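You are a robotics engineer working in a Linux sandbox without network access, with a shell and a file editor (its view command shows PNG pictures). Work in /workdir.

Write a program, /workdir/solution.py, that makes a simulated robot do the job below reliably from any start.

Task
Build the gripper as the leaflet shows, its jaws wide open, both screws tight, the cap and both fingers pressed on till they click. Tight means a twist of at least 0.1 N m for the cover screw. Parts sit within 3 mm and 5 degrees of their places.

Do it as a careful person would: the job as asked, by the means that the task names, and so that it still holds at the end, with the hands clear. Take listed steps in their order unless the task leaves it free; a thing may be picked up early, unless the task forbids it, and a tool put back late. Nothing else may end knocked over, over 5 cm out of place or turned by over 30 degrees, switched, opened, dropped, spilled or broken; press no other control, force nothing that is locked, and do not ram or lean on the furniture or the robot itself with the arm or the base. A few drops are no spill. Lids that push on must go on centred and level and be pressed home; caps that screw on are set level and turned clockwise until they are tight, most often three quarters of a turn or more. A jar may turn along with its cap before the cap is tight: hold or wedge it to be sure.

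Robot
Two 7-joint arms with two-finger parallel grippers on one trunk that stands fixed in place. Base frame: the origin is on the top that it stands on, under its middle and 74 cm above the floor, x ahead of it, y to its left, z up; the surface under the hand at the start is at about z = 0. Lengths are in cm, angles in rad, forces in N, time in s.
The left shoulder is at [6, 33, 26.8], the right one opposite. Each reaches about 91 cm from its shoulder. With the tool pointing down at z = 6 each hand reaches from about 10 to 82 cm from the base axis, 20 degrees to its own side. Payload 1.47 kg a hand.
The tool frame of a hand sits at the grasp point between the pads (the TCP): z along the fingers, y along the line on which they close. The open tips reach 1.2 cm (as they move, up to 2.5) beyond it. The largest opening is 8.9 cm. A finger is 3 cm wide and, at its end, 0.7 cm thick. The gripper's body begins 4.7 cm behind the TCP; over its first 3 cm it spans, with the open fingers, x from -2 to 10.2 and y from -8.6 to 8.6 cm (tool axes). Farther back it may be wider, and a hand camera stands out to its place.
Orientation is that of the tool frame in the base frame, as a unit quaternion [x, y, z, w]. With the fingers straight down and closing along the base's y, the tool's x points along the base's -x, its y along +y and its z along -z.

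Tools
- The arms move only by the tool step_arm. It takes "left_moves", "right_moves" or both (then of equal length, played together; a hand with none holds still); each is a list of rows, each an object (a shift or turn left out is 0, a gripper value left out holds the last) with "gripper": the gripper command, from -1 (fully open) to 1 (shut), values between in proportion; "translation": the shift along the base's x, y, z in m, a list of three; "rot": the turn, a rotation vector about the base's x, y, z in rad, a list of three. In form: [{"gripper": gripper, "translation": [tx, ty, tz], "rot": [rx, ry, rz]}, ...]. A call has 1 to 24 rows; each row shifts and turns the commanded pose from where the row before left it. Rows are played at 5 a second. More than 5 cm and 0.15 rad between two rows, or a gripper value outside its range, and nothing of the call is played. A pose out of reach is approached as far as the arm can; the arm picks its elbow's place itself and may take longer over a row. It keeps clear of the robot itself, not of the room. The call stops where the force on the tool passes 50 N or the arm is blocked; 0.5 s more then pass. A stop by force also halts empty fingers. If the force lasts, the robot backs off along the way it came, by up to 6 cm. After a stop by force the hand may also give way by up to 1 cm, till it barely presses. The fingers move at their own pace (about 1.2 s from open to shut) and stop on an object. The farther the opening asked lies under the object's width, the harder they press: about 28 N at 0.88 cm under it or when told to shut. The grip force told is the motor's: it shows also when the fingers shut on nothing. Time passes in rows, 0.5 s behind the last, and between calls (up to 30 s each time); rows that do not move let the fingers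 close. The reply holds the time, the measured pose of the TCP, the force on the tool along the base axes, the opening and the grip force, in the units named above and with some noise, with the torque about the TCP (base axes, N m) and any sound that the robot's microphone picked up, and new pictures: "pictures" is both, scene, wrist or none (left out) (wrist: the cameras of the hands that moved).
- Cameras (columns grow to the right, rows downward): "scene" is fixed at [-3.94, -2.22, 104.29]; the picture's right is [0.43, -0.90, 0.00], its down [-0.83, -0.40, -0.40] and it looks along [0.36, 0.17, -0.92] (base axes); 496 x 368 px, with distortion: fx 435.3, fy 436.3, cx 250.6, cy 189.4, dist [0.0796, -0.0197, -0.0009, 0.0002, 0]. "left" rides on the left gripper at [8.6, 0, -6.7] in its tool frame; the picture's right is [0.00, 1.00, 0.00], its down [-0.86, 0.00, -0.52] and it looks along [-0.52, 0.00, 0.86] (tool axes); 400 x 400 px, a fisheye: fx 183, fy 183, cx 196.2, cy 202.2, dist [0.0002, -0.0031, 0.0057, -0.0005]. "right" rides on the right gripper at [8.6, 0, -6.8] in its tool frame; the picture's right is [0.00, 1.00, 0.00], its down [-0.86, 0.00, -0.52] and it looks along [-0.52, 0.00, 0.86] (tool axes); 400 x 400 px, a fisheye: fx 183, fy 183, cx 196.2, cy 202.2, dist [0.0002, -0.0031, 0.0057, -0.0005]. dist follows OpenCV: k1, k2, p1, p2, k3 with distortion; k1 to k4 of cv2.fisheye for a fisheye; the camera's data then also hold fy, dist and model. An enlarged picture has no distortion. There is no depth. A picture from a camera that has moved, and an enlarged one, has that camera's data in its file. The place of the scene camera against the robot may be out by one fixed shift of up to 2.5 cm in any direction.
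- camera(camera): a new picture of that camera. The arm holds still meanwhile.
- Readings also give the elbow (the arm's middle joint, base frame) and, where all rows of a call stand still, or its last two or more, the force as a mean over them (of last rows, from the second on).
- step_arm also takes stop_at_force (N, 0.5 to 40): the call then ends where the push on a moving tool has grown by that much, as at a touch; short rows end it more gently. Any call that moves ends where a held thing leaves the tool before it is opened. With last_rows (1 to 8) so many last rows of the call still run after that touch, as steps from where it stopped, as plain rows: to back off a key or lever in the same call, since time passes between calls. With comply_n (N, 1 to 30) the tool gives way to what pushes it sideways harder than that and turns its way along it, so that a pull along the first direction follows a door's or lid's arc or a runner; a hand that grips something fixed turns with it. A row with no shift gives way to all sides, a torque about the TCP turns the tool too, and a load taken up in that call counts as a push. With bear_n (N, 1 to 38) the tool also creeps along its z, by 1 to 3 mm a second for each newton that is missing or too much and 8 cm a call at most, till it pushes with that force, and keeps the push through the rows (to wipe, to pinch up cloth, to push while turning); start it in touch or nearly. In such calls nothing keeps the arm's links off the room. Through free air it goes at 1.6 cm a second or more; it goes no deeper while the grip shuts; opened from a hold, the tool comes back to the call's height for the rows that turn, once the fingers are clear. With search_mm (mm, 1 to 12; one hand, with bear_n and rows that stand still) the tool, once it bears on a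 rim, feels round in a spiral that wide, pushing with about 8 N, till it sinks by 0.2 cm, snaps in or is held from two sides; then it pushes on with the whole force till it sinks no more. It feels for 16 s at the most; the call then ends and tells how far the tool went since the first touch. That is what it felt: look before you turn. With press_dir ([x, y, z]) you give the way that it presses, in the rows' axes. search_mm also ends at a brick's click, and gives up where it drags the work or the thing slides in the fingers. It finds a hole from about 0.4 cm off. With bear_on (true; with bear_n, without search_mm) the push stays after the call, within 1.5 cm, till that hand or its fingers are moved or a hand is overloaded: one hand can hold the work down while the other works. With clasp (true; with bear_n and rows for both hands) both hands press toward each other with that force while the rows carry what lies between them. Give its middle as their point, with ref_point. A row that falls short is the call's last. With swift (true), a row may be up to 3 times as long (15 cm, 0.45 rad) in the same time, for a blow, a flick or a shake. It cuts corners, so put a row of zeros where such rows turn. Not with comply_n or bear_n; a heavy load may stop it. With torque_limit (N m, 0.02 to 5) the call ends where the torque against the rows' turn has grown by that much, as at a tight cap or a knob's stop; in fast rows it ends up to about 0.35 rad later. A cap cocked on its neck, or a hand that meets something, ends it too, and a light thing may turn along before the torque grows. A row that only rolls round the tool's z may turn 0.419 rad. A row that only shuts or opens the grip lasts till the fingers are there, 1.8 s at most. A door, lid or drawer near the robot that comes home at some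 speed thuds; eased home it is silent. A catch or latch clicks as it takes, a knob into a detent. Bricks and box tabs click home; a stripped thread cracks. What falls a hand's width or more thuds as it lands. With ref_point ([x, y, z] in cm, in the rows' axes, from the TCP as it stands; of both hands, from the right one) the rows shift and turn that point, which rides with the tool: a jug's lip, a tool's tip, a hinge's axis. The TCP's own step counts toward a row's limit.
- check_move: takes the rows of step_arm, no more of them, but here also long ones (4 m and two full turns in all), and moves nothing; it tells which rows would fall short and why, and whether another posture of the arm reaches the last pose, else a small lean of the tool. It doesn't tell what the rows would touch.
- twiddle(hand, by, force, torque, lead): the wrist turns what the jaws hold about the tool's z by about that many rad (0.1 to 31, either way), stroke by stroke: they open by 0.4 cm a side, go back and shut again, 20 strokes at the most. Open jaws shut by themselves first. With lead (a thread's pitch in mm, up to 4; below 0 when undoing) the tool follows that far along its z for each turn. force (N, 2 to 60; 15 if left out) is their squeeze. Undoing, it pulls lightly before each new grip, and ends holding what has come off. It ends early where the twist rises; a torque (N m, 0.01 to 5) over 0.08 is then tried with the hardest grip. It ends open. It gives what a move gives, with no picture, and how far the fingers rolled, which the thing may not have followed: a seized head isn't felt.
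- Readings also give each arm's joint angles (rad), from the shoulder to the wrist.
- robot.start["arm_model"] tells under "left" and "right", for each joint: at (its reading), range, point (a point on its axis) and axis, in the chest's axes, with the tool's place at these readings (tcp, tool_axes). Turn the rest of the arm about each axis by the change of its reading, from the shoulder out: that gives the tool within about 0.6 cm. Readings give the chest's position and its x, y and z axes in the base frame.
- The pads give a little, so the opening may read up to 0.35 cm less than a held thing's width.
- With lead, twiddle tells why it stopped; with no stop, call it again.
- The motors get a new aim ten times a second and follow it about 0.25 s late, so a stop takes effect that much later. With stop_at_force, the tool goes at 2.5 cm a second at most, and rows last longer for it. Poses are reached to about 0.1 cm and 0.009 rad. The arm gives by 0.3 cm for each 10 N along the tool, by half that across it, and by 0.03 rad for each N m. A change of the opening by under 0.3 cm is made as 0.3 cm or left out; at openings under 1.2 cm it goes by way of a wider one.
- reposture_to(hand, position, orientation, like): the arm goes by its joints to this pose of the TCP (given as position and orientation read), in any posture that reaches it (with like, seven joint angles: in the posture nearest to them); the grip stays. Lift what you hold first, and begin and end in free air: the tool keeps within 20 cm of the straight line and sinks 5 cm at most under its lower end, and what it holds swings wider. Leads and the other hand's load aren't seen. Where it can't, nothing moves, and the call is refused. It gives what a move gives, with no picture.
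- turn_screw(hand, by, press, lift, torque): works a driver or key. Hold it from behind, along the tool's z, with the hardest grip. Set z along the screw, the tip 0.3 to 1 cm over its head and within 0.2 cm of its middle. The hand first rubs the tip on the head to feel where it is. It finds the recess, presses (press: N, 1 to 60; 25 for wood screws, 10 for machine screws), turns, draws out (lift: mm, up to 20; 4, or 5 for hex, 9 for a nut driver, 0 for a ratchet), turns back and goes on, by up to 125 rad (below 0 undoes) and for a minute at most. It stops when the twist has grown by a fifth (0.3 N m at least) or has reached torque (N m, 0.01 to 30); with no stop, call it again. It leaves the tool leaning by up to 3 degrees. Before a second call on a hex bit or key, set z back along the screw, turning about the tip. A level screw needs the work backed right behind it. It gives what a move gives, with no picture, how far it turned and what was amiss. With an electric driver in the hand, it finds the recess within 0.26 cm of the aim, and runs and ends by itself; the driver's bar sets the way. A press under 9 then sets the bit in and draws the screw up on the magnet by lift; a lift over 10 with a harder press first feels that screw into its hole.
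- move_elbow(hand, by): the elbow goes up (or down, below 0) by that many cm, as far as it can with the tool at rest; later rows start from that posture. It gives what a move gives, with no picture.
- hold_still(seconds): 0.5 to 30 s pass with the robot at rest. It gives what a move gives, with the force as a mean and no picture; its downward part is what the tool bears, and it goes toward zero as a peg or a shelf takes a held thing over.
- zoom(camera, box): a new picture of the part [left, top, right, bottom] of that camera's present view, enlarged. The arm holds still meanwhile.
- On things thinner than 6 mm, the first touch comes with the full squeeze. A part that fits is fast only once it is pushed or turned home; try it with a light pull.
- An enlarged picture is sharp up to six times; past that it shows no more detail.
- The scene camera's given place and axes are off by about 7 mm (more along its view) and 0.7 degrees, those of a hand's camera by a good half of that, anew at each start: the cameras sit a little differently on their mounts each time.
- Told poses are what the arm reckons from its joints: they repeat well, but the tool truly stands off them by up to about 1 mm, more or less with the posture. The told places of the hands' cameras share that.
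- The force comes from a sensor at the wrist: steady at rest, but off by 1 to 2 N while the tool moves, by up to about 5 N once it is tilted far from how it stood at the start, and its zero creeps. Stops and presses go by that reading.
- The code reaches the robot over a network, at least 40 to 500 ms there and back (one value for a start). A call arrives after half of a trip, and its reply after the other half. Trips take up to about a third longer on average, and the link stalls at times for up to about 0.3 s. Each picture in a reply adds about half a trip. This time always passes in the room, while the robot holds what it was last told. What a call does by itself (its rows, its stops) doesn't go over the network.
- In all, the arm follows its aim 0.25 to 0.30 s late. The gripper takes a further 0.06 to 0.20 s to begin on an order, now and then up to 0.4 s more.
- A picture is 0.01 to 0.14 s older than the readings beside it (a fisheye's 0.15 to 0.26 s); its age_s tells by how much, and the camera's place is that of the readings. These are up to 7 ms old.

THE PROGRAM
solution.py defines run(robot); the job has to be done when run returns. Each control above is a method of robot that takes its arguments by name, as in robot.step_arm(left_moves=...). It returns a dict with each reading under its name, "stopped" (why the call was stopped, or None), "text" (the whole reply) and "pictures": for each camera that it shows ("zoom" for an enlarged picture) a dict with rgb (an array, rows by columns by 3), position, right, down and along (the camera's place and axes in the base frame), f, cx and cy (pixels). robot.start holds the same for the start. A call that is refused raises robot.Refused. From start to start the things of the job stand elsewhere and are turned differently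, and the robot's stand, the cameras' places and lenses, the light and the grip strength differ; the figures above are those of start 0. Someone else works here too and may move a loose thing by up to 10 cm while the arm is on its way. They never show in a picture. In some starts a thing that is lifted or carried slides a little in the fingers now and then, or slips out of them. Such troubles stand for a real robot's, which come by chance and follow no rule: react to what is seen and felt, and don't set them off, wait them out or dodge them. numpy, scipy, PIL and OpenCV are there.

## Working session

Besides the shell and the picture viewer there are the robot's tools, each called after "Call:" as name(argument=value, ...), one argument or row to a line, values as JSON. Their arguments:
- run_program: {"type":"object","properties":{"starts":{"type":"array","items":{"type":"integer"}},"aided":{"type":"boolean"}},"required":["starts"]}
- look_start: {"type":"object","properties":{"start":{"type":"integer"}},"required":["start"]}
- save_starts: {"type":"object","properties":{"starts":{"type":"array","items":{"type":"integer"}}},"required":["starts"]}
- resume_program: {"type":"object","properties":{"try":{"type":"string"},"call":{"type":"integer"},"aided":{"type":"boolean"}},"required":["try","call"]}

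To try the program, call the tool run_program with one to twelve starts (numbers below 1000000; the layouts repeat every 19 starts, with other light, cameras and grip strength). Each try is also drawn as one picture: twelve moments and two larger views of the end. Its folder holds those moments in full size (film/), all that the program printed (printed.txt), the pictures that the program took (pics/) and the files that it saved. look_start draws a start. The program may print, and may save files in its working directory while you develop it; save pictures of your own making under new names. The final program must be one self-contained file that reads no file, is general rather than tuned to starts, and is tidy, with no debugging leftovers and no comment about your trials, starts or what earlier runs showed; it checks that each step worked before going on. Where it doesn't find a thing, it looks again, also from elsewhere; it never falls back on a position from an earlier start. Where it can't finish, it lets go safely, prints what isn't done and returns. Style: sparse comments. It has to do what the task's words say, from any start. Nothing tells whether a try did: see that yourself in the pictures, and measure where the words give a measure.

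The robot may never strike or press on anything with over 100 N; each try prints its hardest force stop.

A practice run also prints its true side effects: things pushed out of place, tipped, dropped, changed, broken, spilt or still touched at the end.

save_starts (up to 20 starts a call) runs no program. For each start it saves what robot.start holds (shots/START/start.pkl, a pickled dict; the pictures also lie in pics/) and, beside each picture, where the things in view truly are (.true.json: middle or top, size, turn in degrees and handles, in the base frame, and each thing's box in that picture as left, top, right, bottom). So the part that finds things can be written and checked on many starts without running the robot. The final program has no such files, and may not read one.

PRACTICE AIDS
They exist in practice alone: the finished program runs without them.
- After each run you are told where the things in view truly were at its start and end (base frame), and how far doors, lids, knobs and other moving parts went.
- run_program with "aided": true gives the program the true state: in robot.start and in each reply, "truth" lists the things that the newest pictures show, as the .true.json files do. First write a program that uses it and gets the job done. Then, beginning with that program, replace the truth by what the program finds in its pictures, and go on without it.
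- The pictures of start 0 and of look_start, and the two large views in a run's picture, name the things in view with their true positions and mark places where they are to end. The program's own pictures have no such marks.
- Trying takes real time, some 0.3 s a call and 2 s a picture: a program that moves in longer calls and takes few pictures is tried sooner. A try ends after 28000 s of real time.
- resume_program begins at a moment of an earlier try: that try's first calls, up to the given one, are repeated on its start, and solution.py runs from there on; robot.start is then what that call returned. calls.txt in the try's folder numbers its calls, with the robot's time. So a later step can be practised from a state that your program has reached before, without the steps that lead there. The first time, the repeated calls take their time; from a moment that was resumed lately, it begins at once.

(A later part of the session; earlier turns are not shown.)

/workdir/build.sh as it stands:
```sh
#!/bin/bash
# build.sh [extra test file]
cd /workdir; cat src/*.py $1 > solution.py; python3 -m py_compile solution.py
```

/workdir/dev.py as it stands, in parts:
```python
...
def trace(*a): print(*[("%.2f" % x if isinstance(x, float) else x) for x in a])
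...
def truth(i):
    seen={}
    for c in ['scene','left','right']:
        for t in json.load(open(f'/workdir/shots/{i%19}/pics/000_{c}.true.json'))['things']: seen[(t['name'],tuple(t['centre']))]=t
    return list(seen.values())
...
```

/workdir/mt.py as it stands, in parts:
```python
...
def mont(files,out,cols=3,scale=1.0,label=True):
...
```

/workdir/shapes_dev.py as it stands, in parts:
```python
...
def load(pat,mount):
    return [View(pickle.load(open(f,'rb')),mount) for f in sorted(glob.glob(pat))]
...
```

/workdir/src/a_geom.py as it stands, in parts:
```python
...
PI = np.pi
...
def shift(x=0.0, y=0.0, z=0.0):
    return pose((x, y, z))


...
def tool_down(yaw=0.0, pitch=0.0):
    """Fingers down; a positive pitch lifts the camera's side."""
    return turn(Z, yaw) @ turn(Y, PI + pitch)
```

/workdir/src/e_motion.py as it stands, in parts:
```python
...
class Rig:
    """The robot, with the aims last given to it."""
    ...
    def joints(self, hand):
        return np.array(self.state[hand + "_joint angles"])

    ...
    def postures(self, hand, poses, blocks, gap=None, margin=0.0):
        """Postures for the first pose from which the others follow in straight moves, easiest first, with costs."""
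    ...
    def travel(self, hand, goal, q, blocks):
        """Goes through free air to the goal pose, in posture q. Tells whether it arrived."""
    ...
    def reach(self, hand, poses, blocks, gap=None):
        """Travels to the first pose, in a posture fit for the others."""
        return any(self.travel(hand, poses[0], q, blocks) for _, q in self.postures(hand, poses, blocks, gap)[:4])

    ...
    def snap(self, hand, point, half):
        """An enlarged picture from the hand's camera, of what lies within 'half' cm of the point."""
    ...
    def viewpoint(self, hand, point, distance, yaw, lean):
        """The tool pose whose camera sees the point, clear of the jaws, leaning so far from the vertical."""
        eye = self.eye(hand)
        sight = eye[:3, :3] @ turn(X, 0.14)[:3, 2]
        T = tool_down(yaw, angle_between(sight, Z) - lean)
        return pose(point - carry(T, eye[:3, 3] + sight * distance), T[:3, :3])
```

```bash
cd /workdir && cat shapes_dev.py mt.py
```

```text
from dev import *
def body_s(p):
    s=[rod(p['fr'],0,p['fz'],edges='t'),rod(2.3,p['fz'],p['z0'],edges=''),
       prism(rect(-p['L'],p['L'],-p['W'],p['W']),p['z0'],p['top']),
       prism(rect(-p['pl'],p['pl'],-p['pw'],p['pw']),p['floor'],p['top'],cut=True,edges='t'),
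       rod(p['sr'],p['floor'],p['sz'],edges='st'),rod(p['sr2'],p['sz'],8.8,edges='t')]
    for k in (-1,1):
        s+=[rod(p['hr'],p['floor'],p['top'],(k*p['hx'],0),cut=True,edges='t'),
            rod(p['dr'],p['top'],p['dz'],(k*p['dx'],k*p['dy']),edges='st'),rod(p['dr2'],p['dz'],p['dz2'],(k*p['dx'],k*p['dy']),edges='t')]
    return Shape(s,0.15,0.02)
BODYP=dict(fr=4.8,fz=1.0,z0=3.9,L=6.8,W=2.9,top=6.1,pl=5.27,pw=2.455,floor=4.9,sr=0.3,sz=8.7,sr2=0.2,hr=0.36,hx=6.0,dr=0.25,dz=6.7,dx=6.0,dy=1.9,dr2=0.15,dz2=6.8)
def cover_s(p):
    h=p['h']; s=[prism(rect(-p['L'],p['L'],-p['W'],p['W']),0,h),rod(p['cr'],0,h,cut=True)]
    for k in (-1,1):
        s+=[prism(rect(k*p['s0'],k*p['s1'],-p['sw'],p['sw']),0,h,cut=True),rod(p['hr'],0,h,(k*p['hx'],0),cut=True),rod(p['dr'],0,h,(k*p['dx'],k*p['dy']),cut=True)]
    return Shape(s,0.15,0.02)
COVERP=dict(L=6.8,W=2.9,h=0.8,cr=0.925,s0=2.69,s1=4.98,sw=0.56,hr=0.345,hx=6.0,dr=0.285,dx=6.0,dy=1.9)
def load(pat,mount):
    return [View(pickle.load(open(f,'rb')),mount) for f in sorted(glob.glob(pat))]
def pixel_terms(view,shape,T,blur,reach,shapes2,eps):
    own,pixels,normals=view.edges_of(shape,T)
    r,Jp,Jc=edge_terms(view,shape,T,blur,reach)
    if not len(r): return r,Jp,Jc,np.zeros((0,len(shapes2)))
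    eye=carry(inv(T),view.camera[:3,3]); allp=shape.edges_from(eye)[0]
    from scipy.spatial import cKDTree
    idx=cKDTree(allp).query(own)[1]
    Js=[]
    for s2 in shapes2:
        q=s2.edges_from(eye)[0]
        d=(q[idx]-own)/eps if len(q)==len(allp) else 0*own
        Js.append((Jp[:,:3]*(d@T[:3,:3].T)).sum(1))
    return r,Jp,Jc,np.array(Js).reshape(len(shapes2),len(r)).T
def bundle(groups,mounts,fn=None,p=None,free=(),sched=[(3,20),(3,14),(3,10),(1.5,7),(1.5,5),(0.8,3),(0.8,3),(0.8,2),(0.8,2),(0.8,2),(0.8,2)],cal=True,perview=0.0):
    """groups: [views, shape or None, T]"""
    p=dict(p or {}); free=list(free); nm=len(mounts)
    for blur,reach in sched:
        sh=fn(p) if fn else None; eps=1e-5
        s2=[fn({**p,k:p[k]+eps}) for k in free]
        N=6*len(groups)+6*nm+len(free); H=np.eye(N)*1e-1; g=np.zeros(N); rr=[]; pv=[]
        for gi,(views,shape,T) in enumerate(groups):
            for v in views:
                r,Jp,Jc,Js=pixel_terms(v,shape or sh,T,blur,reach,[] if shape else s2,eps)
                if not len(r): continue
                A=np.zeros((len(r),N)); A[:,6*gi:6*gi+6]=Jp
                mi=[i for i,m in enumerate(mounts) if m is v.mount][0]
                if cal: A[:,6*len(groups)+6*mi:6*len(groups)+6*mi+6]=Jc
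                if not shape and free: A[:,-len(free):]=Js
                if perview:
                    if not hasattr(v,'told0'): v.told0=v.told.copy()
                    W=np.diag(1/np.array([perview]*3+[perview/40]*3)**2)
                    cur=gap_between(np.eye(4),inv(v.told0@v.mount)@v.camera)
                    K=inv(Jc.T@Jc+W); B=A.T@Jc; gv=Jc.T@r-W@cur
                    H+=A.T@A-B@K@B.T; g+=A.T@r-B@K@gv; rr.append(r); pv.append((v,K,B,gv))
                else: H+=A.T@A; g+=A.T@r; rr.append(r)
        if free: H[-len(free):,-len(free):]+=np.eye(len(free))*100
        d=np.linalg.solve(H,g)
        for v,K,B,gv in pv: v.told=v.camera@nudged(np.eye(4),K@(gv-B.T@d))@inv(v.mount)
        for gi,G in enumerate(groups): G[2]=nudged(G[2],d[6*gi:6*gi+6])
        for mi,m in enumerate(mounts): m[:]=m@nudged(np.eye(4),d[6*len(groups)+6*mi:][:6])
        for k,x in zip(free,d[N-len(free):]): p[k]+=x
    print('rms',np.concatenate(rr).std())
    return p
def show(T): return np.r_[T[:3,3],np.degrees(Rotation.from_matrix(T[:3,:3]).as_euler('xyz'))]

def rectv(v,T,z,x0,x1,y0,y1,s=100,gam=0.8,grid=0.5):
    xs=np.arange(x0,x1,1/s); ys=np.arange(y1,y0,-1/s); XX,YY=np.meshgrid(xs,ys)
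    uv=v.project(carry(T,np.dstack([XX,YY,0*XX+z]))).astype(np.float32)
    im=cv2.remap(v.rgb[...,::-1],uv,None,cv2.INTER_CUBIC); im=(255*(im/255.)**gam).astype(np.uint8)
    for x in np.arange(np.ceil(x0),x1,grid):
        u=int(round((x-x0)*s)); cv2.line(im,(u,0),(u,8),(0,255,0),1); cv2.putText(im,'%g'%x,(u-8,20),0,0.35,(0,255,0),1)
    for y in np.arange(np.ceil(y0),y1,grid):
        w=int(round((y1-y)*s)); cv2.line(im,(0,w),(8,w),(0,255,0),1); cv2.putText(im,'%g'%y,(10,w+4),0,0.35,(0,255,0),1)
    return im
def fmt(p): return ' '.join('%s=%.3f'%kv for kv in p.items())
def slide_s(p):
    o=[(-p['a'],-p['w']),(p['e'],-p['w']),(p['e'],-p['root'])]
    for i in range(5,-1,-1):
        c=p['t0']+i*p['pitch']; o+=[(c+p['tb'],-p['root']),(c+p['tt'],-p['tip']),(c-p['tt'],-p['tip']),(c-p['tb'],-p['root'])]
    o+=[(p['b'],-p['root']),(p['b'],p['w2']),(-p['a'],p['w2'])]
    q=p['q'];q2=p['q2']
    return Shape([prism(o,0,p['h']),prism(rect(-q,q,-q,q),p['h'],p['z1']),prism(rect(-q2,q2,-q2,q2),p['z1'],p['z2'],edges='t')],0.1)
SLIDEP=dict(a=0.8,b=0.8,w=2.35,w2=2.35,e=5.9,root=1.55,tip=1.0,t0=1.6,pitch=0.78,tb=0.27,tt=0.085,h=1.15,q=0.5,q2=0.42,z1=3.32,z2=3.4)
def finger_s(p):
    a=p['a'];s=p['s']
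    o=[(-p['bk'],-p['w']),(p['fr'],-p['w']),(p['fr'],-p['m']),(p['gx'],-p['gw']),(p['gx'],p['gw']),(p['fr'],p['m']),(p['fr'],p['w']),(-p['bk'],p['w'])]
    return Shape([prism(rect(-p['ax'],p['ax'],-a,a),0,p['z1']),prism(rect(-p['ax'],p['ax'],-a,a),p['z1'],p['z2'],edges='st'),prism(rect(-s,s,-s,s),0,p['z1'],cut=True,edges='b'),prism(o,p['z2'],p['z3'])],0.1)
FINGERP=dict(a=1.0,ax=1.0,s=0.58,z1=1.4,z2=2.38,z3=4.6,bk=0.45,fr=1.0,w=0.9,m=0.37,gx=0.3,gw=0.65)
def pad_s(p):
    o=[(p['t'],-p['w']),(p['t'],p['w']),(0,p['w']),(0,p['n']),(-p['d'],p['m']),(-p['d'],-p['m']),(0,-p['n']),(0,-p['w'])]
    return Shape([prism(o,0,p['h'])],0.1)
PADP=dict(t=0.76,w=1.1,n=0.33,d=0.64,m=0.59,h=3.12)
def pinion_s(p):
    o=[]
    for i in range(10):
        R=turn(Z,PI/2+i*PI/5)[:2,:2]
        o+=[R@q for q in [(p['r0'],-p['w0']),(p['r1'],-p['w1']),(p['r2'],-p['w2']),(p['r2'],p['w2']),(p['r1'],p['w1']),(p['r0'],p['w0'])]]
    return Shape([prism(o,0,p['h']),rod(p['hub'],p['h'],p['z']),rod(p['bore'],0,p['z'],cut=True)],0.1)
PINP=dict(r0=0.905,w0=0.15,r1=1.22,w1=0.16,r2=1.46,w2=0.055,h=1.05,hub=0.6,z=2.58,bore=0.36)
def bush_s(p):
    return Shape([rod(p['r0'],0,p['z1']),rod(p['r1'],p['z1'],p['z2']),rod(p['bore'],0,p['z2'],cut=True)],0.1)
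BUSHP=dict(r0=0.88,r1=1.2,z1=0.75,z2=1.6,bore=0.68)
def cap_s(p):
    return Shape([rod(p['r'],0,p['z1']),rod(p['r'],p['z1'],p['z2'],edges='st'),rod(p['r2'],p['z2'],p['z3'],edges='t')],0.1)
CAPP=dict(r=1.1,r2=0.95,z1=0.95,z2=1.3,z3=1.45)
def screw_s(p):
    return Shape([rod(p['rt'],0,p['z0'],edges='b'),rod(p['r'],p['z0'],p['z1'],edges='s'),rod(p['R'],p['z1'],p['z2']),rod(p['R2'],p['z2'],p['z3'],edges='t')],0.05)
SCREWP=dict(rt=0.2,z0=0.12,r=0.28,z1=1.15,R=0.55,z2=1.48,R2=0.44,z3=1.6)
import sys,cv2,numpy as np
def mont(files,out,cols=3,scale=1.0,label=True):
    ims=[cv2.imread(f) if isinstance(f,str) else f for f in files]
    ims=[cv2.resize(i,None,fx=scale,fy=scale,interpolation=cv2.INTER_CUBIC if scale>1 else cv2.INTER_AREA) for i in ims]
    H=max(i.shape[0] for i in ims);W=max(i.shape[1] for i in ims)
    rows=(len(ims)+cols-1)//cols
    o=np.zeros((rows*H,cols*W,3),np.uint8)
    for k,i in enumerate(ims):
        if label and isinstance(files[k],str): cv2.putText(i,files[k].split('/')[-1][:-4],(3,14),0,0.45,(0,255,0),1)
        o[k//cols*H:k//cols*H+i.shape[0],k%cols*W:k%cols*W+i.shape[1]]=i
    cv2.imwrite(out,o)
if __name__=='__main__':
    mont(sys.argv[4:],sys.argv[1],int(sys.argv[2]),float(sys.argv[3]))
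```

```bash
cd /workdir && python3 mt.py v/s10.png 5 0.8 runs/010_start0/views/*.jpg && cat runs/010_start0/printed.txt | tail -30; grep -c refused runs/010_start0/trace.txt; tail -30 runs/010_start0/trace.txt; ls runs/010_start0 runs/010_start0/film
```

```text
park True
park True
park True
[-0.   -0.02 -0.   -0.07 -0.01  0.08  0.03]
time: 106.1
left_position: [30.05, 21.95, 25.05]
left_orientation: [0.903, 0.351, -0.233, 0.088]
left_wrist_force: [-0.1, 0.1, 0.2]
left_torque: [-0.03, 0.01, 0.01]
left_finger_gap: 8.87
left_finger_force: 0.1
left_joint angles: [0.113, -0.475, -0.014, 2.438, 0.36, 1.532, 0.766]
left_elbow: [-2.7, 34.09, 55.3]
right_position: [25.94, -49.99, 36.02]
right_orientation: [-0.001, 1.0, 0.0, 0.002]
right_wrist_force: [0.3, 0.0, 0.2]
right_torque: [0.0, 0.02, 0.01]
right_finger_gap: 8.87
right_finger_force: 0.0
right_joint angles: [1.199, -1.489, -0.553, 2.14, -0.787, 2.302, -2.587]
right_elbow: [-1.9, -60.9, 33.59]
left joints allow a turn about the tool's z of: [5.236, -2.443]
chest position: [-0.01, 0.0, 26.79]
chest axes: [[1.0, 0.0, 0.0], [0.0, 1.0, 0.0], [0.0, 0.0, 1.0]]
2
   9 travel left 0.18 [-0.02 -0.01  0.02 -0.   -0.    0.  ] 66.30 None
  10 plan [31. 30.  0.] 23 0.28 [(np.float64(4.71238898038469), 0.1)]
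  10 travel left 0.04 [ 0.04 -0.04 -0.    0.    0.    0.  ] 68.20 None
  10 travel left 0.03 [0.04 0.02 0.02 0.   0.   0.  ] 69.90 None
  10 travel left 0.02 [ 0.05 -0.04  0.03  0.   -0.    0.  ] 71.10 None
  11 plan [12. 30.  0.] 9 0.28 [(np.float64(5.497787143782138), 0.1)]
  11 refused left [ 0.24 -1.17  0.22  2.62  0.06  1.96  2.67] it found no way there; nothing moved
  11 refused left [-0.62 -1.28  0.37  2.6   0.22  2.06  2.67] it found no way there; nothing moved
  11 travel left 0.06 [-0.01  0.01 -0.04  0.   -0.    0.  ] 75.00 None
  12 plan [12. 48.  0.] 18 0.27 [(np.float64(4.71238898038469), 0.1)]
  12 travel left 0.05 [-0.05 -0.03 -0.06 -0.   -0.   -0.  ] 76.90 None
  12 travel left 0.01 [ 0.01 -0.03 -0.01 -0.    0.   -0.  ] 78.80 None
  12 travel left 0.03 [-0.   -0.03 -0.   -0.   -0.    0.  ] 80.00 None
  13 plan [31. 48.  0.] 24 0.26 [(np.float64(4.71238898038469), 0.1)]
  13 travel left 0.02 [-0.02 -0.02 -0.05 -0.   -0.    0.  ] 82.70 None
  14 plan [50. 48.  0.] 19 0.25 [(np.float64(4.71238898038469), 0.1)]
  14 travel left 0.01 [-0.01  0.05 -0.01 -0.   -0.    0.  ] 85.30 None
  15 plan [50. 64.  0.] 19 0.28 [(np.float64(4.71238898038469), 0.1)]
  15 travel left 0.01 [-0.02  0.03 -0.09  0.    0.    0.  ] 87.20 None
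  15 travel left 0.12 [ 0.02 -0.11 -0.04  0.01 -0.   -0.  ] 88.60 None
  15 travel left 0.11 [-0.03  0.   -0.06 -0.   -0.    0.  ] 89.70 None
  16 plan [31. 64.  0.] 24 0.27 [(np.float64(5.497787143782138), 0.1)]
  16 travel left 0.03 [-0.    0.03 -0.07  0.    0.    0.  ] 91.60 None
  16 travel left 0.01 [-0.08 -0.02 -0.    0.    0.    0.  ] 94.10 None
  16 travel left 0.00 [-0.11  0.01  0.02 -0.   -0.   -0.  ] 95.20 None
  17 plan [12. 64.  0.] 24 0.26 [(np.float64(0.0), 0.1)]
  17 travel left 0.01 [ 0.03  0.04  0.02 -0.    0.   -0.  ] 97.40 None
  18 travel left 0.01 [ 0.04 -0.03 -0.02  0.   -0.   -0.  ] 100.00 None
  18 travel left 0.01 [ 0.07 -0.02  0.01  0.    0.    0.01] 102.00 None
  18 travel left 0.01 [ 0.06  0.05  0.03 -0.   -0.01  0.  ] 103.90 None
runs/010_start0:
calls.txt
film
film.png
pics
printed.txt
solution.py
trace.txt
views

runs/010_start0/film:
00_0s.png
01_22s.png
02_27s.png
03_38s.png
04_46s.png
05_58s.png
06_64s.png
07_75s.png
08_80s.png
09_92s.png
10_97s.png
11_106s.png
```

View /workdir/v/s10.png

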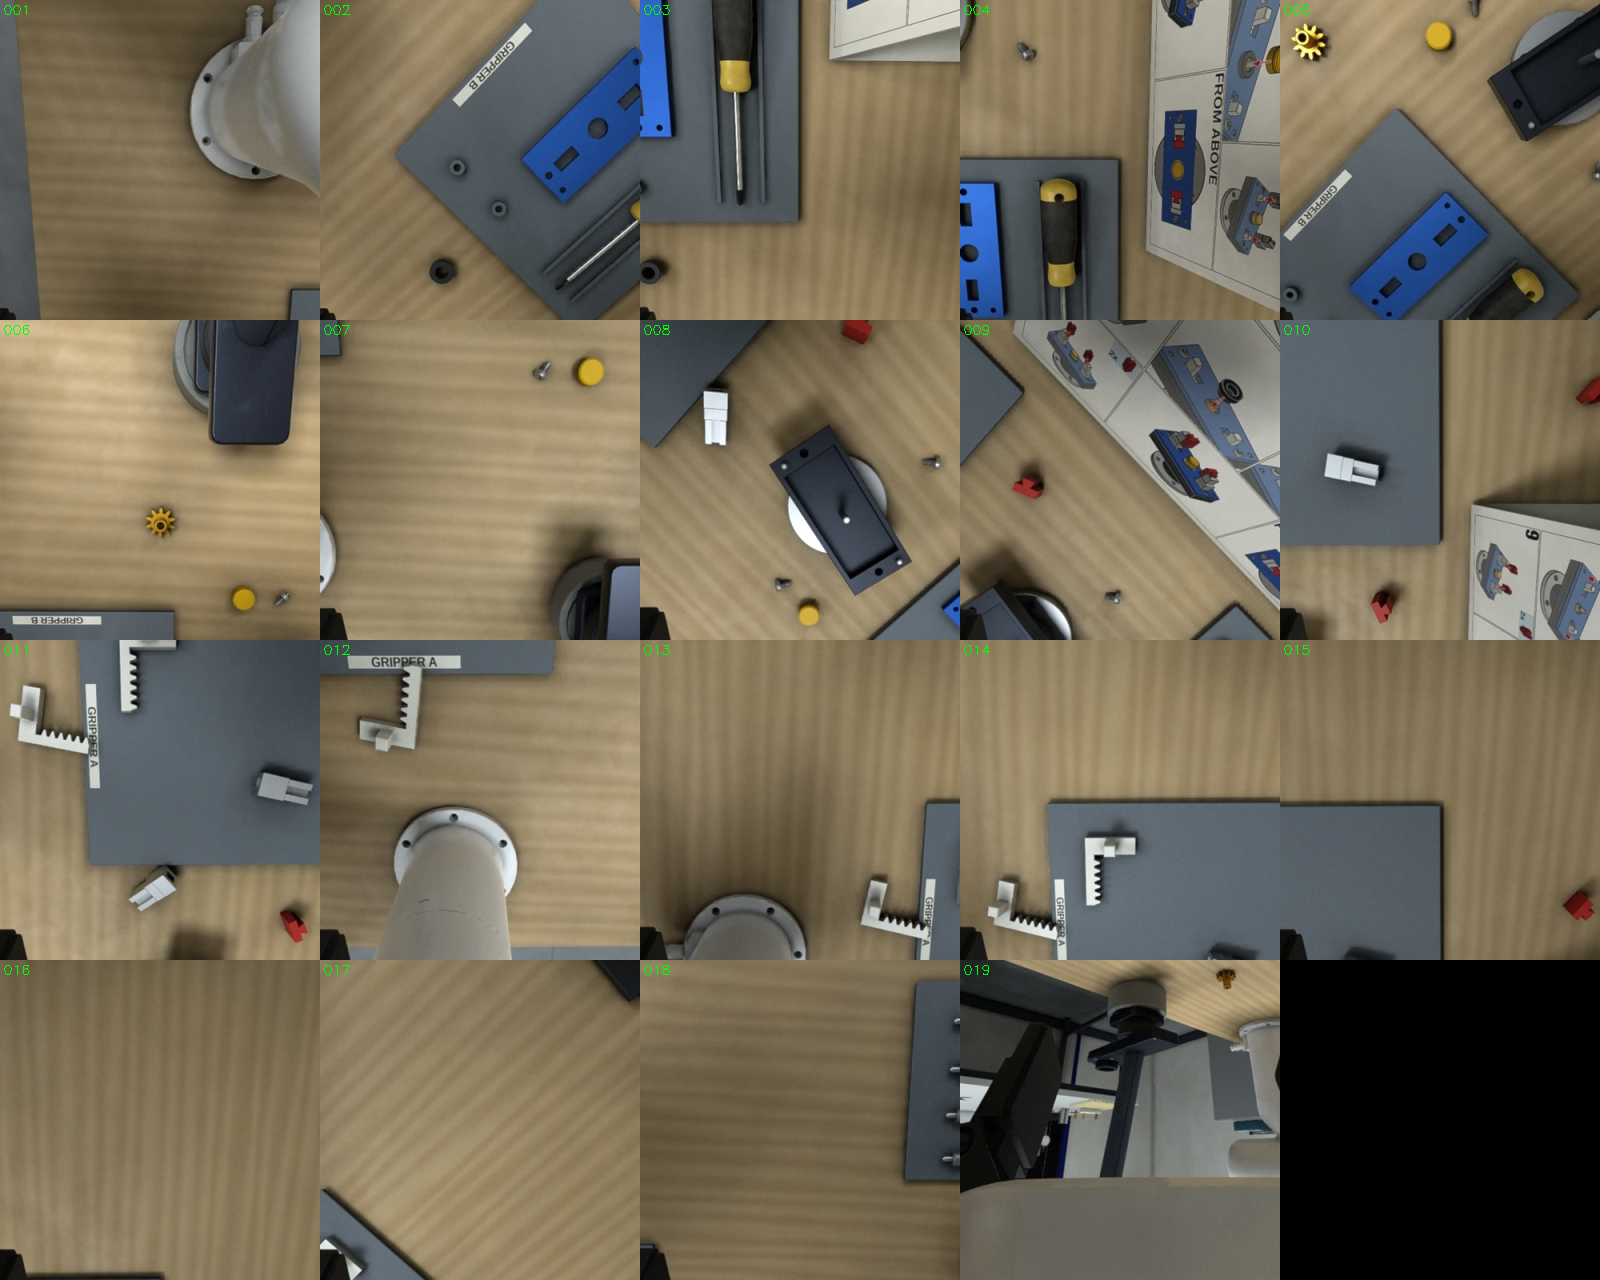

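View /workdir/start0/pics/000_scene.png

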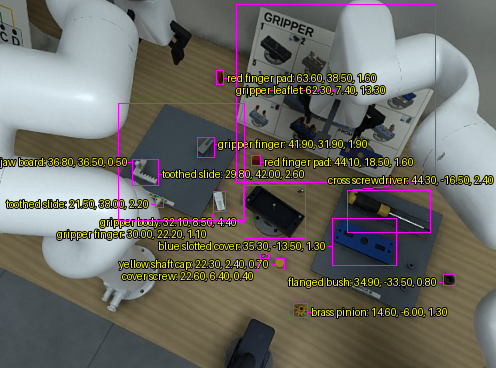

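```bash
cd /workdir && python3 - <<'E'
from dev import *
import json
print(json.dumps(truth(0)[3]))
print(json.dumps([t for t in truth(0) if 'finger' in t['name']][0]))
names={}
for i in range(19):
    L=truth(i)
    print(i,' | '.join('%s %.0f,%.0f'%(t['name'].split()[-1][:5],*t['centre'][:2]) for t in sorted(L,key=lambda t:t['name'])))
    for t in L: names.setdefault(t['name'],0); names[t['name']]+=1
print(names)
E
python3 mt.py v/scenes.png 5 0.8 $(for i in $(seq 0 18); do echo shots/$i/pics/000_scene.png; done)
```

```text
{"name": "toothed slide", "centre": [21.5, 38.0, 2.2], "size": [6.7, 4.7, 3.4], "yaw": -11.0, "tilt": 9, "foot_top_z": [0.0, 4.4], "box": [331, 31, 385, 91]}
{"name": "red finger pad", "centre": [44.1, 18.5, 1.6], "size": [1.4, 2.2, 3.1], "yaw": -158.0, "tilt": 0, "foot_top_z": [0.0, 3.1], "box": [270, 139, 289, 154]}
0 cover 35,-14 | pinio 15,-6 | screw 41,5 | screw 23,6 | screw 44,-16 | bush 35,-34 | body 32,8 | finge 30,22 | finge 42,32 | leafl 62,7 | board 37,36 | pad 44,18 | pad 64,38 | slide 30,42 | slide 22,38 | cap 22,2
1 cover 35,-18 | pinio 43,11 | board 37,-22 | screw 37,-2 | screw 22,3 | screw 44,-22 | bush 24,-8 | body 32,8 | finge 22,42 | finge 32,45 | board 35,33 | pad 37,24 | pad 24,-3 | slide 28,39 | slide 47,-3 | cap 21,-24
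2 cover 25,-18 | pinio 29,-5 | screw 22,-34 | screw 22,-43 | screw 34,-22 | bush 34,0 | body 24,8 | finge 30,26 | finge 40,10 | leafl 52,5 | board 27,32 | pad 11,10 | pad 34,14 | slide 20,37 | slide 19,49 | cap 12,-40
3 cover 30,-18 | pinio 40,1 | board 32,-22 | screw 36,-13 | screw 19,-37 | screw 39,-22 | bush 16,-22 | body 29,5 | finge 32,25 | finge 14,26 | board 29,33 | pad 40,16 | pad 36,-5 | slide 21,37 | slide 39,49 | cap 26,-5
4 cover 30,-28 | pinio 19,-10 | board 32,-32 | screw 40,-17 | screw 27,-43 | screw 39,-32 | bush 19,-5 | body 32,-3 | finge 44,11 | finge 39,-9 | leafl 58,-7 | pad 30,11 | pad 14,24 | slide 22,28 | slide 27,38 | cap 8,-42
5 cover 35,-24 | pinio 48,-8 | board 37,-26 | screw 19,-5 | screw 17,-41 | screw 44,-26 | bush 39,-37 | body 30,1 | finge 41,38 | finge 20,30 | board 37,26 | pad 32,15 | pad 46,46 | slide 30,32 | slide 42,16 | cap 40,-1
6 cover 35,-24 | pinio 46,10 | board 37,-26 | screw 21,-36 | screw 23,-18 | screw 44,-26 | bush 35,-45 | body 33,-0 | finge 35,41 | finge 19,19 | leafl 63,3 | pad 45,29 | pad 61,33 | slide 28,34 | slide 44,-5 | cap 53,-27
7 cover 33,-13 | pinio 22,-0 | screw 26,-5 | screw 18,-8 | screw 42,-16 | bush 25,18 | body 35,6 | finge 48,20 | finge 24,10 | leafl 63,8 | board 34,38 | pad 36,32 | pad 49,13 | slide 27,43 | slide 35,52 | cap 56,-25
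8 cover 35,-44 | pinio 23,-54 | board 37,-46 | screw 29,-27 | screw 16,-56 | bush 40,-54 | body 38,-22 | finge 20,-15 | finge 21,-5 | leafl 62,-21 | board 37,6 | pad 39,-12 | pad 37,18 | slide 30,12 | slide 11,2 | cap 20,-62
9 cover 35,-24 | pinio 27,-45 | screw 26,-1 | screw 23,-10 | screw 44,-26 | bush 13,-14 | body 34,0 | finge 45,8 | finge 20,33 | leafl 62,0 | board 35,24 | pad 34,31 | pad 32,-10 | slide 28,29 | slide 22,8 | cap 48,-7
10 cover 36,-23 | pinio 36,8 | board 37,-26 | screw 25,-46 | screw 5,-17 | screw 45,-26 | bush 14,-42 | body 30,-2 | finge 26,25 | finge 19,19 | board 35,27 | pad 14,19 | pad 40,36 | slide 28,32 | slide 24,46 | cap 40,1
11 cover 35,-18 | pinio 22,-37 | board 37,-22 | screw 28,-7 | screw 35,-40 | screw 44,-22 | bush 17,-2 | body 32,9 | finge 43,44 | finge 34,-5 | leafl 63,7 | pad 50,8 | pad 29,23 | slide 29,38 | slide 29,47 | cap 40,-33
12 cover 35,-14 | pinio 18,-30 | board 37,-16 | screw 21,7 | screw 40,-34 | screw 44,-16 | bush 21,-20 | body 36,14 | finge 34,45 | finge 41,28 | board 34,36 | pad 39,51 | pad 21,15 | slide 26,41 | slide 34,29 | cap 12,-6
13 cover 34,-9 | pinio 27,13 | screw 40,-6 | screw 24,-1 | screw 43,-12 | bush 23,-17 | body 38,17 | finge 20,34 | finge 50,30 | leafl 62,15 | board 37,42 | pad 43,40 | pad 58,50 | slide 30,47 | slide 50,50 | cap 24,-12
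14 cover 31,-15 | pinio 4,-9 | board 32,-18 | screw 45,3 | screw 21,8 | screw 40,-17 | bush 12,-0 | body 32,8 | finge 34,22 | finge 16,1 | board 32,36 | pad 36,53 | pad 36,34 | slide 25,42 | slide 52,38 | cap 25,-31
15 cover 35,-14 | pinio 31,-36 | board 37,-16 | screw 43,-36 | screw 28,-7 | screw 44,-16 | bush 20,-28 | body 38,12 | finge 41,52 | finge 26,21 | board 37,36 | pad 17,43 | pad 55,39 | slide 30,42 | slide 33,26 | cap 24,11
16 cover 31,-20 | pinio 19,-23 | board 32,-23 | screw 15,2 | screw 21,-9 | screw 39,-23 | bush 22,-6 | body 26,5 | finge 17,34 | finge 37,33 | leafl 58,5 | pad 44,26 | pad 35,15 | slide 25,37 | slide 33,26 | cap 14,-8
17 cover 35,-24 | pinio 30,-8 | board 37,-26 | screw 12,-42 | screw 19,-16 | screw 44,-26 | bush 42,-10 | body 32,3 | finge 50,35 | finge 37,20 | leafl 62,1 | pad 46,36 | pad 30,18 | slide 27,33 | slide 22,-9 | cap 36,-14
18 cover 35,-24 | pinio 20,-19 | screw 21,-41 | screw 26,-9 | screw 44,-26 | bush 43,-6 | body 37,4 | finge 36,14 | finge 40,32 | leafl 62,-1 | board 36,26 | pad 30,15 | pad 39,-10 | slide 30,32 | slide 19,26 | cap 18,-36
{'gripper body': 19, 'toothed slide': 38, 'red finger pad': 38, 'brass pinion': 19, 'blue slotted cover': 19, 'flanged bush': 19, 'gripper finger': 38, 'yellow shaft cap': 19, 'cover screw': 38, 'gripper leaflet': 12, 'cross screwdriver': 18, 'jaw board': 14, 'cover board': 13}
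```

View /workdir/v/scenes.png

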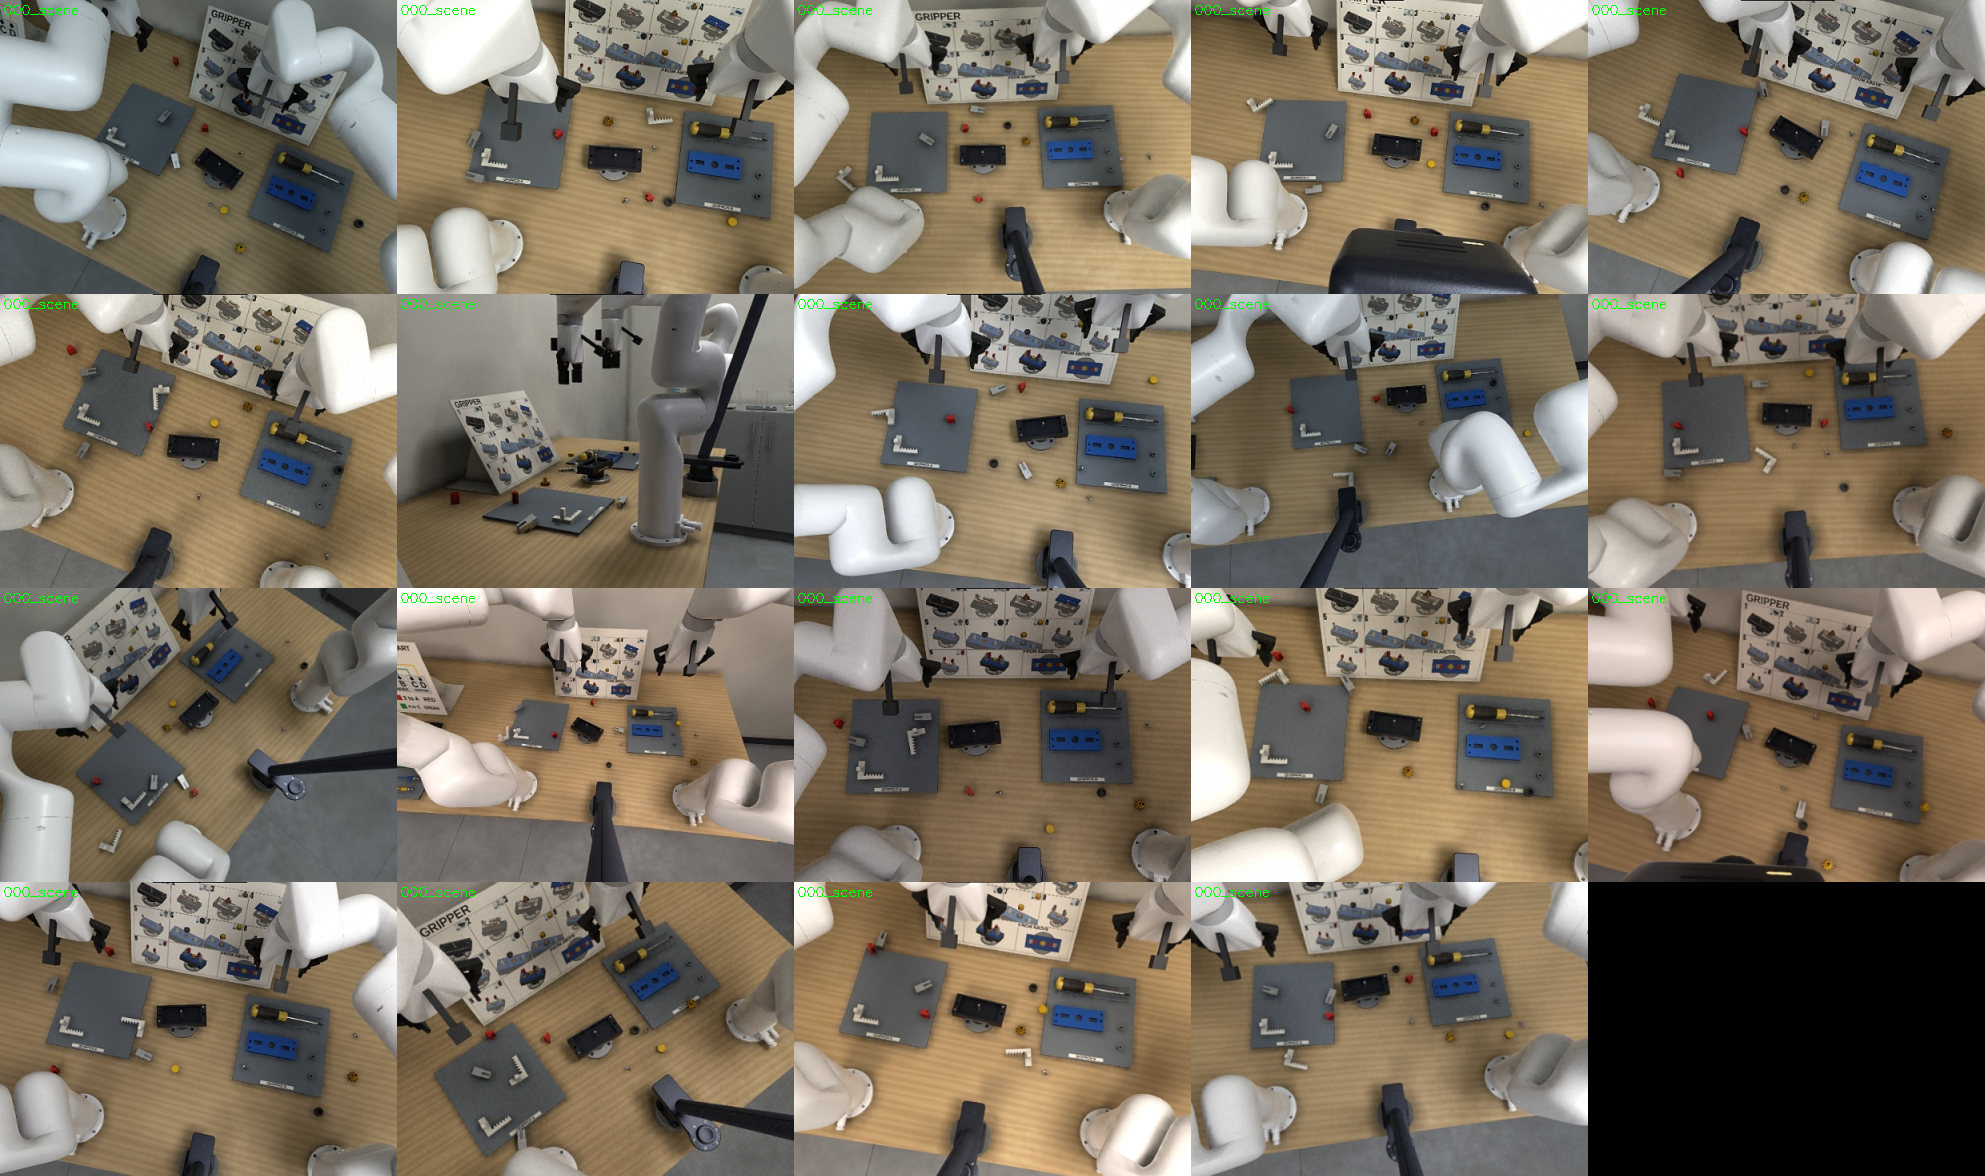

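```bash
cd /workdir && ls runs/008_start0/*.pkl runs/006_start0/*.pkl | xargs -n1 basename | tr '\n' ' '; python3 - <<'E'
from dev import *
for i in range(19):
    print(i,[(t['name'][:9],t['centre'],t['yaw']) for t in truth(i) if 'board' in t['name'] or 'leaf' in t['name'] or 'driver' in t['name']])
print([t for t in truth(0) if 'board' in t['name'] or 'leaf' in t['name'] or 'driver' in t['name']])
for i in range(19):
    print(i,[(t['name'].split()[-1],t.get('tilt')) for t in truth(i) if t.get('tilt') and not (t['name']=='cover screw' and abs(t['tilt']-76)<4) and not ('gripper finger'==t['name'] and abs(t['tilt']-90)<2) and 'driver' not in t['name']])
s=pickle.load(open('shots/0/start.pkl','rb')); print(s['arm_model']['right']['range'])
E
```

```text
body0.pkl body1.pkl body2.pkl body3.pkl bodyC0.pkl bodyC1.pkl bodyL0.pkl bodyL1.pkl bush0.pkl bush1.pkl bush2.pkl cap0.pkl cap1.pkl cover0.pkl cover1.pkl cover2.pkl driver0.pkl driver1.pkl finger0.pkl finger1.pkl finger2.pkl finger3.pkl fingerb0.pkl fingerb1.pkl fingerb2.pkl holder0.pkl holder1.pkl pad0.pkl pad1.pkl pad2.pkl pinion0.pkl pinion1.pkl screw0.pkl screw1.pkl screw2.pkl slide0.pkl slide1.pkl slide2.pkl slide3.pkl tip0.pkl tip1.pkl left_body0.pkl left_body1.pkl left_body2.pkl left_body3.pkl left_body4.pkl left_body5.pkl left_body6.pkl left_body7.pkl left_body8.pkl left_bodyC0.pkl left_bodyC1.pkl left_bodyC2.pkl left_bodyL0.pkl left_bodyL1.pkl left_bodyL2.pkl left_finger0.pkl left_finger1.pkl left_finger2.pkl left_finger3.pkl left_finger4.pkl left_finger5.pkl left_pad0.pkl left_pad1.pkl left_pad2.pkl left_pad3.pkl left_slide0.pkl left_slide1.pkl left_slide2.pkl left_slide3.pkl left_slide4.pkl right_body0.pkl right_body1.pkl right_body2.pkl right_body3.pkl right_body4.pkl right_body5.pkl right_body6.pkl right_body7.pkl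 right_body8.pkl right_bodyC0.pkl right_bodyC1.pkl right_bodyC2.pkl right_bodyL0.pkl right_bodyL1.pkl right_bodyL2.pkl right_bush0.pkl right_bush1.pkl right_bush2.pkl right_cap0.pkl right_cap1.pkl right_cap2.pkl right_cover0.pkl right_cover1.pkl right_cover2.pkl right_cover3.pkl right_coverL0.pkl right_coverL1.pkl right_coverL2.pkl right_pinion0.pkl right_pinion1.pkl right_pinion2.pkl right_screw0.pkl right_screw1.pkl right_screw2.pkl right_screw3.pkl 0 [('gripper l', [62.3, 7.4, 13.3], -90.0), ('cross scr', [44.3, -16.5, 2.4], -90.0), ('jaw board', [36.8, 36.5, 0.5], -90.0)]
1 [('cross scr', [44.3, -21.5, 2.4], -90.0), ('cover boa', [36.8, -21.5, 0.9], -90.0), ('jaw board', [34.7, 33.4, 0.5], -88.0)]
2 [('gripper l', [52.3, 5.0, 13.3], -90.0), ('jaw board', [27.0, 31.8, 0.5], -91.0), ('cross scr', [34.3, -21.5, 2.4], -90.0)]
3 [('jaw board', [29.1, 32.9, 0.5], -82.0), ('cross scr', [39.3, -21.5, 2.4], -90.0), ('cover boa', [31.8, -21.5, 0.9], -90.0)]
4 [('cross scr', [39.3, -31.5, 2.4], -90.0), ('cover boa', [31.8, -31.5, 0.9], -90.0), ('gripper l', [58.1, -6.7, 13.3], -89.0)]
5 [('cross scr', [44.3, -26.5, 2.4], -90.0), ('jaw board', [36.8, 26.5, 0.5], -90.0), ('cover boa', [36.8, -26.5, 0.9], -90.0)]
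6 [('gripper l', [63.2, 2.6, 13.3], -90.0), ('cross scr', [44.3, -26.5, 2.4], -90.0), ('cover boa', [36.8, -26.5, 0.9], -90.0)]
7 [('gripper l', [63.1, 8.3, 13.3], -90.0), ('cross scr', [42.5, -16.1, 2.4], -89.0), ('jaw board', [34.3, 38.0, 0.5], -90.0)]
8 [('jaw board', [36.8, 6.5, 0.5], -90.0), ('gripper l', [61.5, -20.7, 13.3], -90.0), ('cover boa', [36.8, -46.5, 0.9], -90.0)]
9 [('jaw board', [35.1, 24.0, 0.5], -88.0), ('gripper l', [61.5, 0.4, 13.3], -90.0), ('cross scr', [44.3, -26.5, 2.4], -90.0)]
10 [('jaw board', [34.6, 27.1, 0.5], -89.0), ('cross scr', [44.6, -25.8, 2.4], -90.0), ('cover boa', [37.1, -25.9, 0.9], -90.0)]
11 [('gripper l', [63.1, 6.9, 13.3], -90.0), ('cross scr', [44.3, -21.5, 2.4], -90.0), ('cover boa', [36.8, -21.5, 0.9], -90.0)]
12 [('cross scr', [44.3, -16.5, 2.4], -90.0), ('cover boa', [36.8, -16.5, 0.9], -90.0), ('jaw board', [33.5, 35.5, 0.5], -89.0)]
13 [('jaw board', [36.8, 41.5, 0.5], -90.0), ('gripper l', [62.3, 15.0, 13.3], -90.0), ('cross scr', [42.8, -12.2, 2.4], -92.0)]
14 [('cross scr', [39.7, -17.3, 2.4], -86.0), ('cover boa', [32.3, -17.8, 0.9], -86.0), ('jaw board', [31.8, 36.5, 0.5], -90.0)]
15 [('cross scr', [44.3, -16.5, 2.4], -90.0), ('cover boa', [36.8, -16.5, 0.9], -90.0), ('jaw board', [36.8, 36.5, 0.5], -90.0)]
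16 [('cross scr', [39.4, -23.2, 2.4], -93.0), ('gripper l', [57.9, 5.4, 13.3], -90.0), ('cover boa', [31.9, -22.8, 0.9], -93.0)]
17 [('cross scr', [44.3, -26.5, 2.4], -90.0), ('cover boa', [36.8, -26.5, 0.9], -90.0), ('gripper l', [62.5, 1.4, 13.3], -92.0)]
18 [('jaw board', [36.0, 25.7, 0.5], -94.0), ('cross scr', [44.3, -26.5, 2.4], -90.0), ('gripper l', [61.5, -0.9, 13.3], -90.0)]
[{'name': 'gripper leaflet', 'centre': [62.3, 7.4, 13.3], 'size': [42.0, 19.3, 26.5], 'yaw': -90.0, 'tilt': 0, 'foot_top_z': [0.0, 26.5], 'box': [101, 184, 346, 318]}, {'name': 'cross screwdriver', 'centre': [44.3, -16.5, 2.4], 'size': [20.4, 3.4, 3.1], 'yaw': -90.0, 'tilt': 0, 'foot_top_z': [0.9, 4.0], 'handles': [[44.3, -10.9, 2.4]], 'box': [60, 136, 148, 163]}, {'name': 'jaw board', 'centre': [36.8, 36.5, 0.5], 'size': [24.0, 26.0, 0.9], 'yaw': -90.0, 'tilt': 0, 'foot_top_z': [0.0, 0.9], 'box': [272, 42, 404, 185]}]
0 [('slide', 9), ('finger', 106)]
1 []
2 [('screw', 28)]
3 [('slide', 12)]
4 []
5 []
6 [('finger', 112), ('screw', 180)]
7 [('slide', 9)]
8 [('pinion', 35)]
9 []
10 [('finger', 106)]
11 [('slide', 15)]
12 [('bush', 180)]
13 [('slide', 12)]
14 [('cap', 34)]
15 [('slide', 13)]
16 [('finger', 86)]
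17 [('cap', 38)]
18 []
[[-3.05433, 3.05433], [-2.02458, 2.05949], [-3.05433, 3.05433], [-0.05236, 3.15905], [-3.05433, 3.05433], [-1.65806, 3.10669], [-3.05433, 3.05433]]
```

```bash
cd /workdir && cat > x2.py <<'E'
def run(robot):
    rig=Rig(robot)
    blocks=[(shift(70,0,13),np.array([24,100,13.]),False),(shift(40,0,4),np.array([60,100,5.]),False)]
    def park(h):
        s=1 if h=='left' else -1
        ok=rig.reach(h,[shift(30,s*62,42)@tool_down(s*0.9)],blocks)
        trace('park',ok,rig.joints(h))
    park('left')
    for h,s in (('right',-1),('left',1)):
        for j,y in enumerate((11,34,57)):
            for x in (59,36,13)[::1-2*(j%2)]:
                P=np.array([x,s*y,0.]); opts=[]
                for lean in (0.1,0.35,0.6):
                    for yaw in np.arange(4)*PI/2:
                        T=rig.viewpoint(h,P,42,yaw,lean)
                        r=rig.postures(h,[T],blocks)
                        if r: opts.append((r[0][0]+4*lean,T,r[0][1],yaw,lean))
                opts.sort(key=lambda o:o[0])
                trace('plan',P,len(opts),[o[3:] for o in opts[:1]])
                for o in opts[:6]:
                    if rig.travel(h,o[1],o[2],blocks):
                        rig.snap(h,P,16); break
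        park(h)
E
./build.sh x2.py; python3 - <<'E'
from shapes_dev import *
ims=[pickle.load(open(f'runs/006_start0/{n}.pkl','rb'))['rgb'][...,::-1].copy() for n in 'driver0 driver1 tip0 tip1 holder0 holder1'.split()]
mont(ims,'v/a.png',3,1.3)
E
```

```text
(no output)
```

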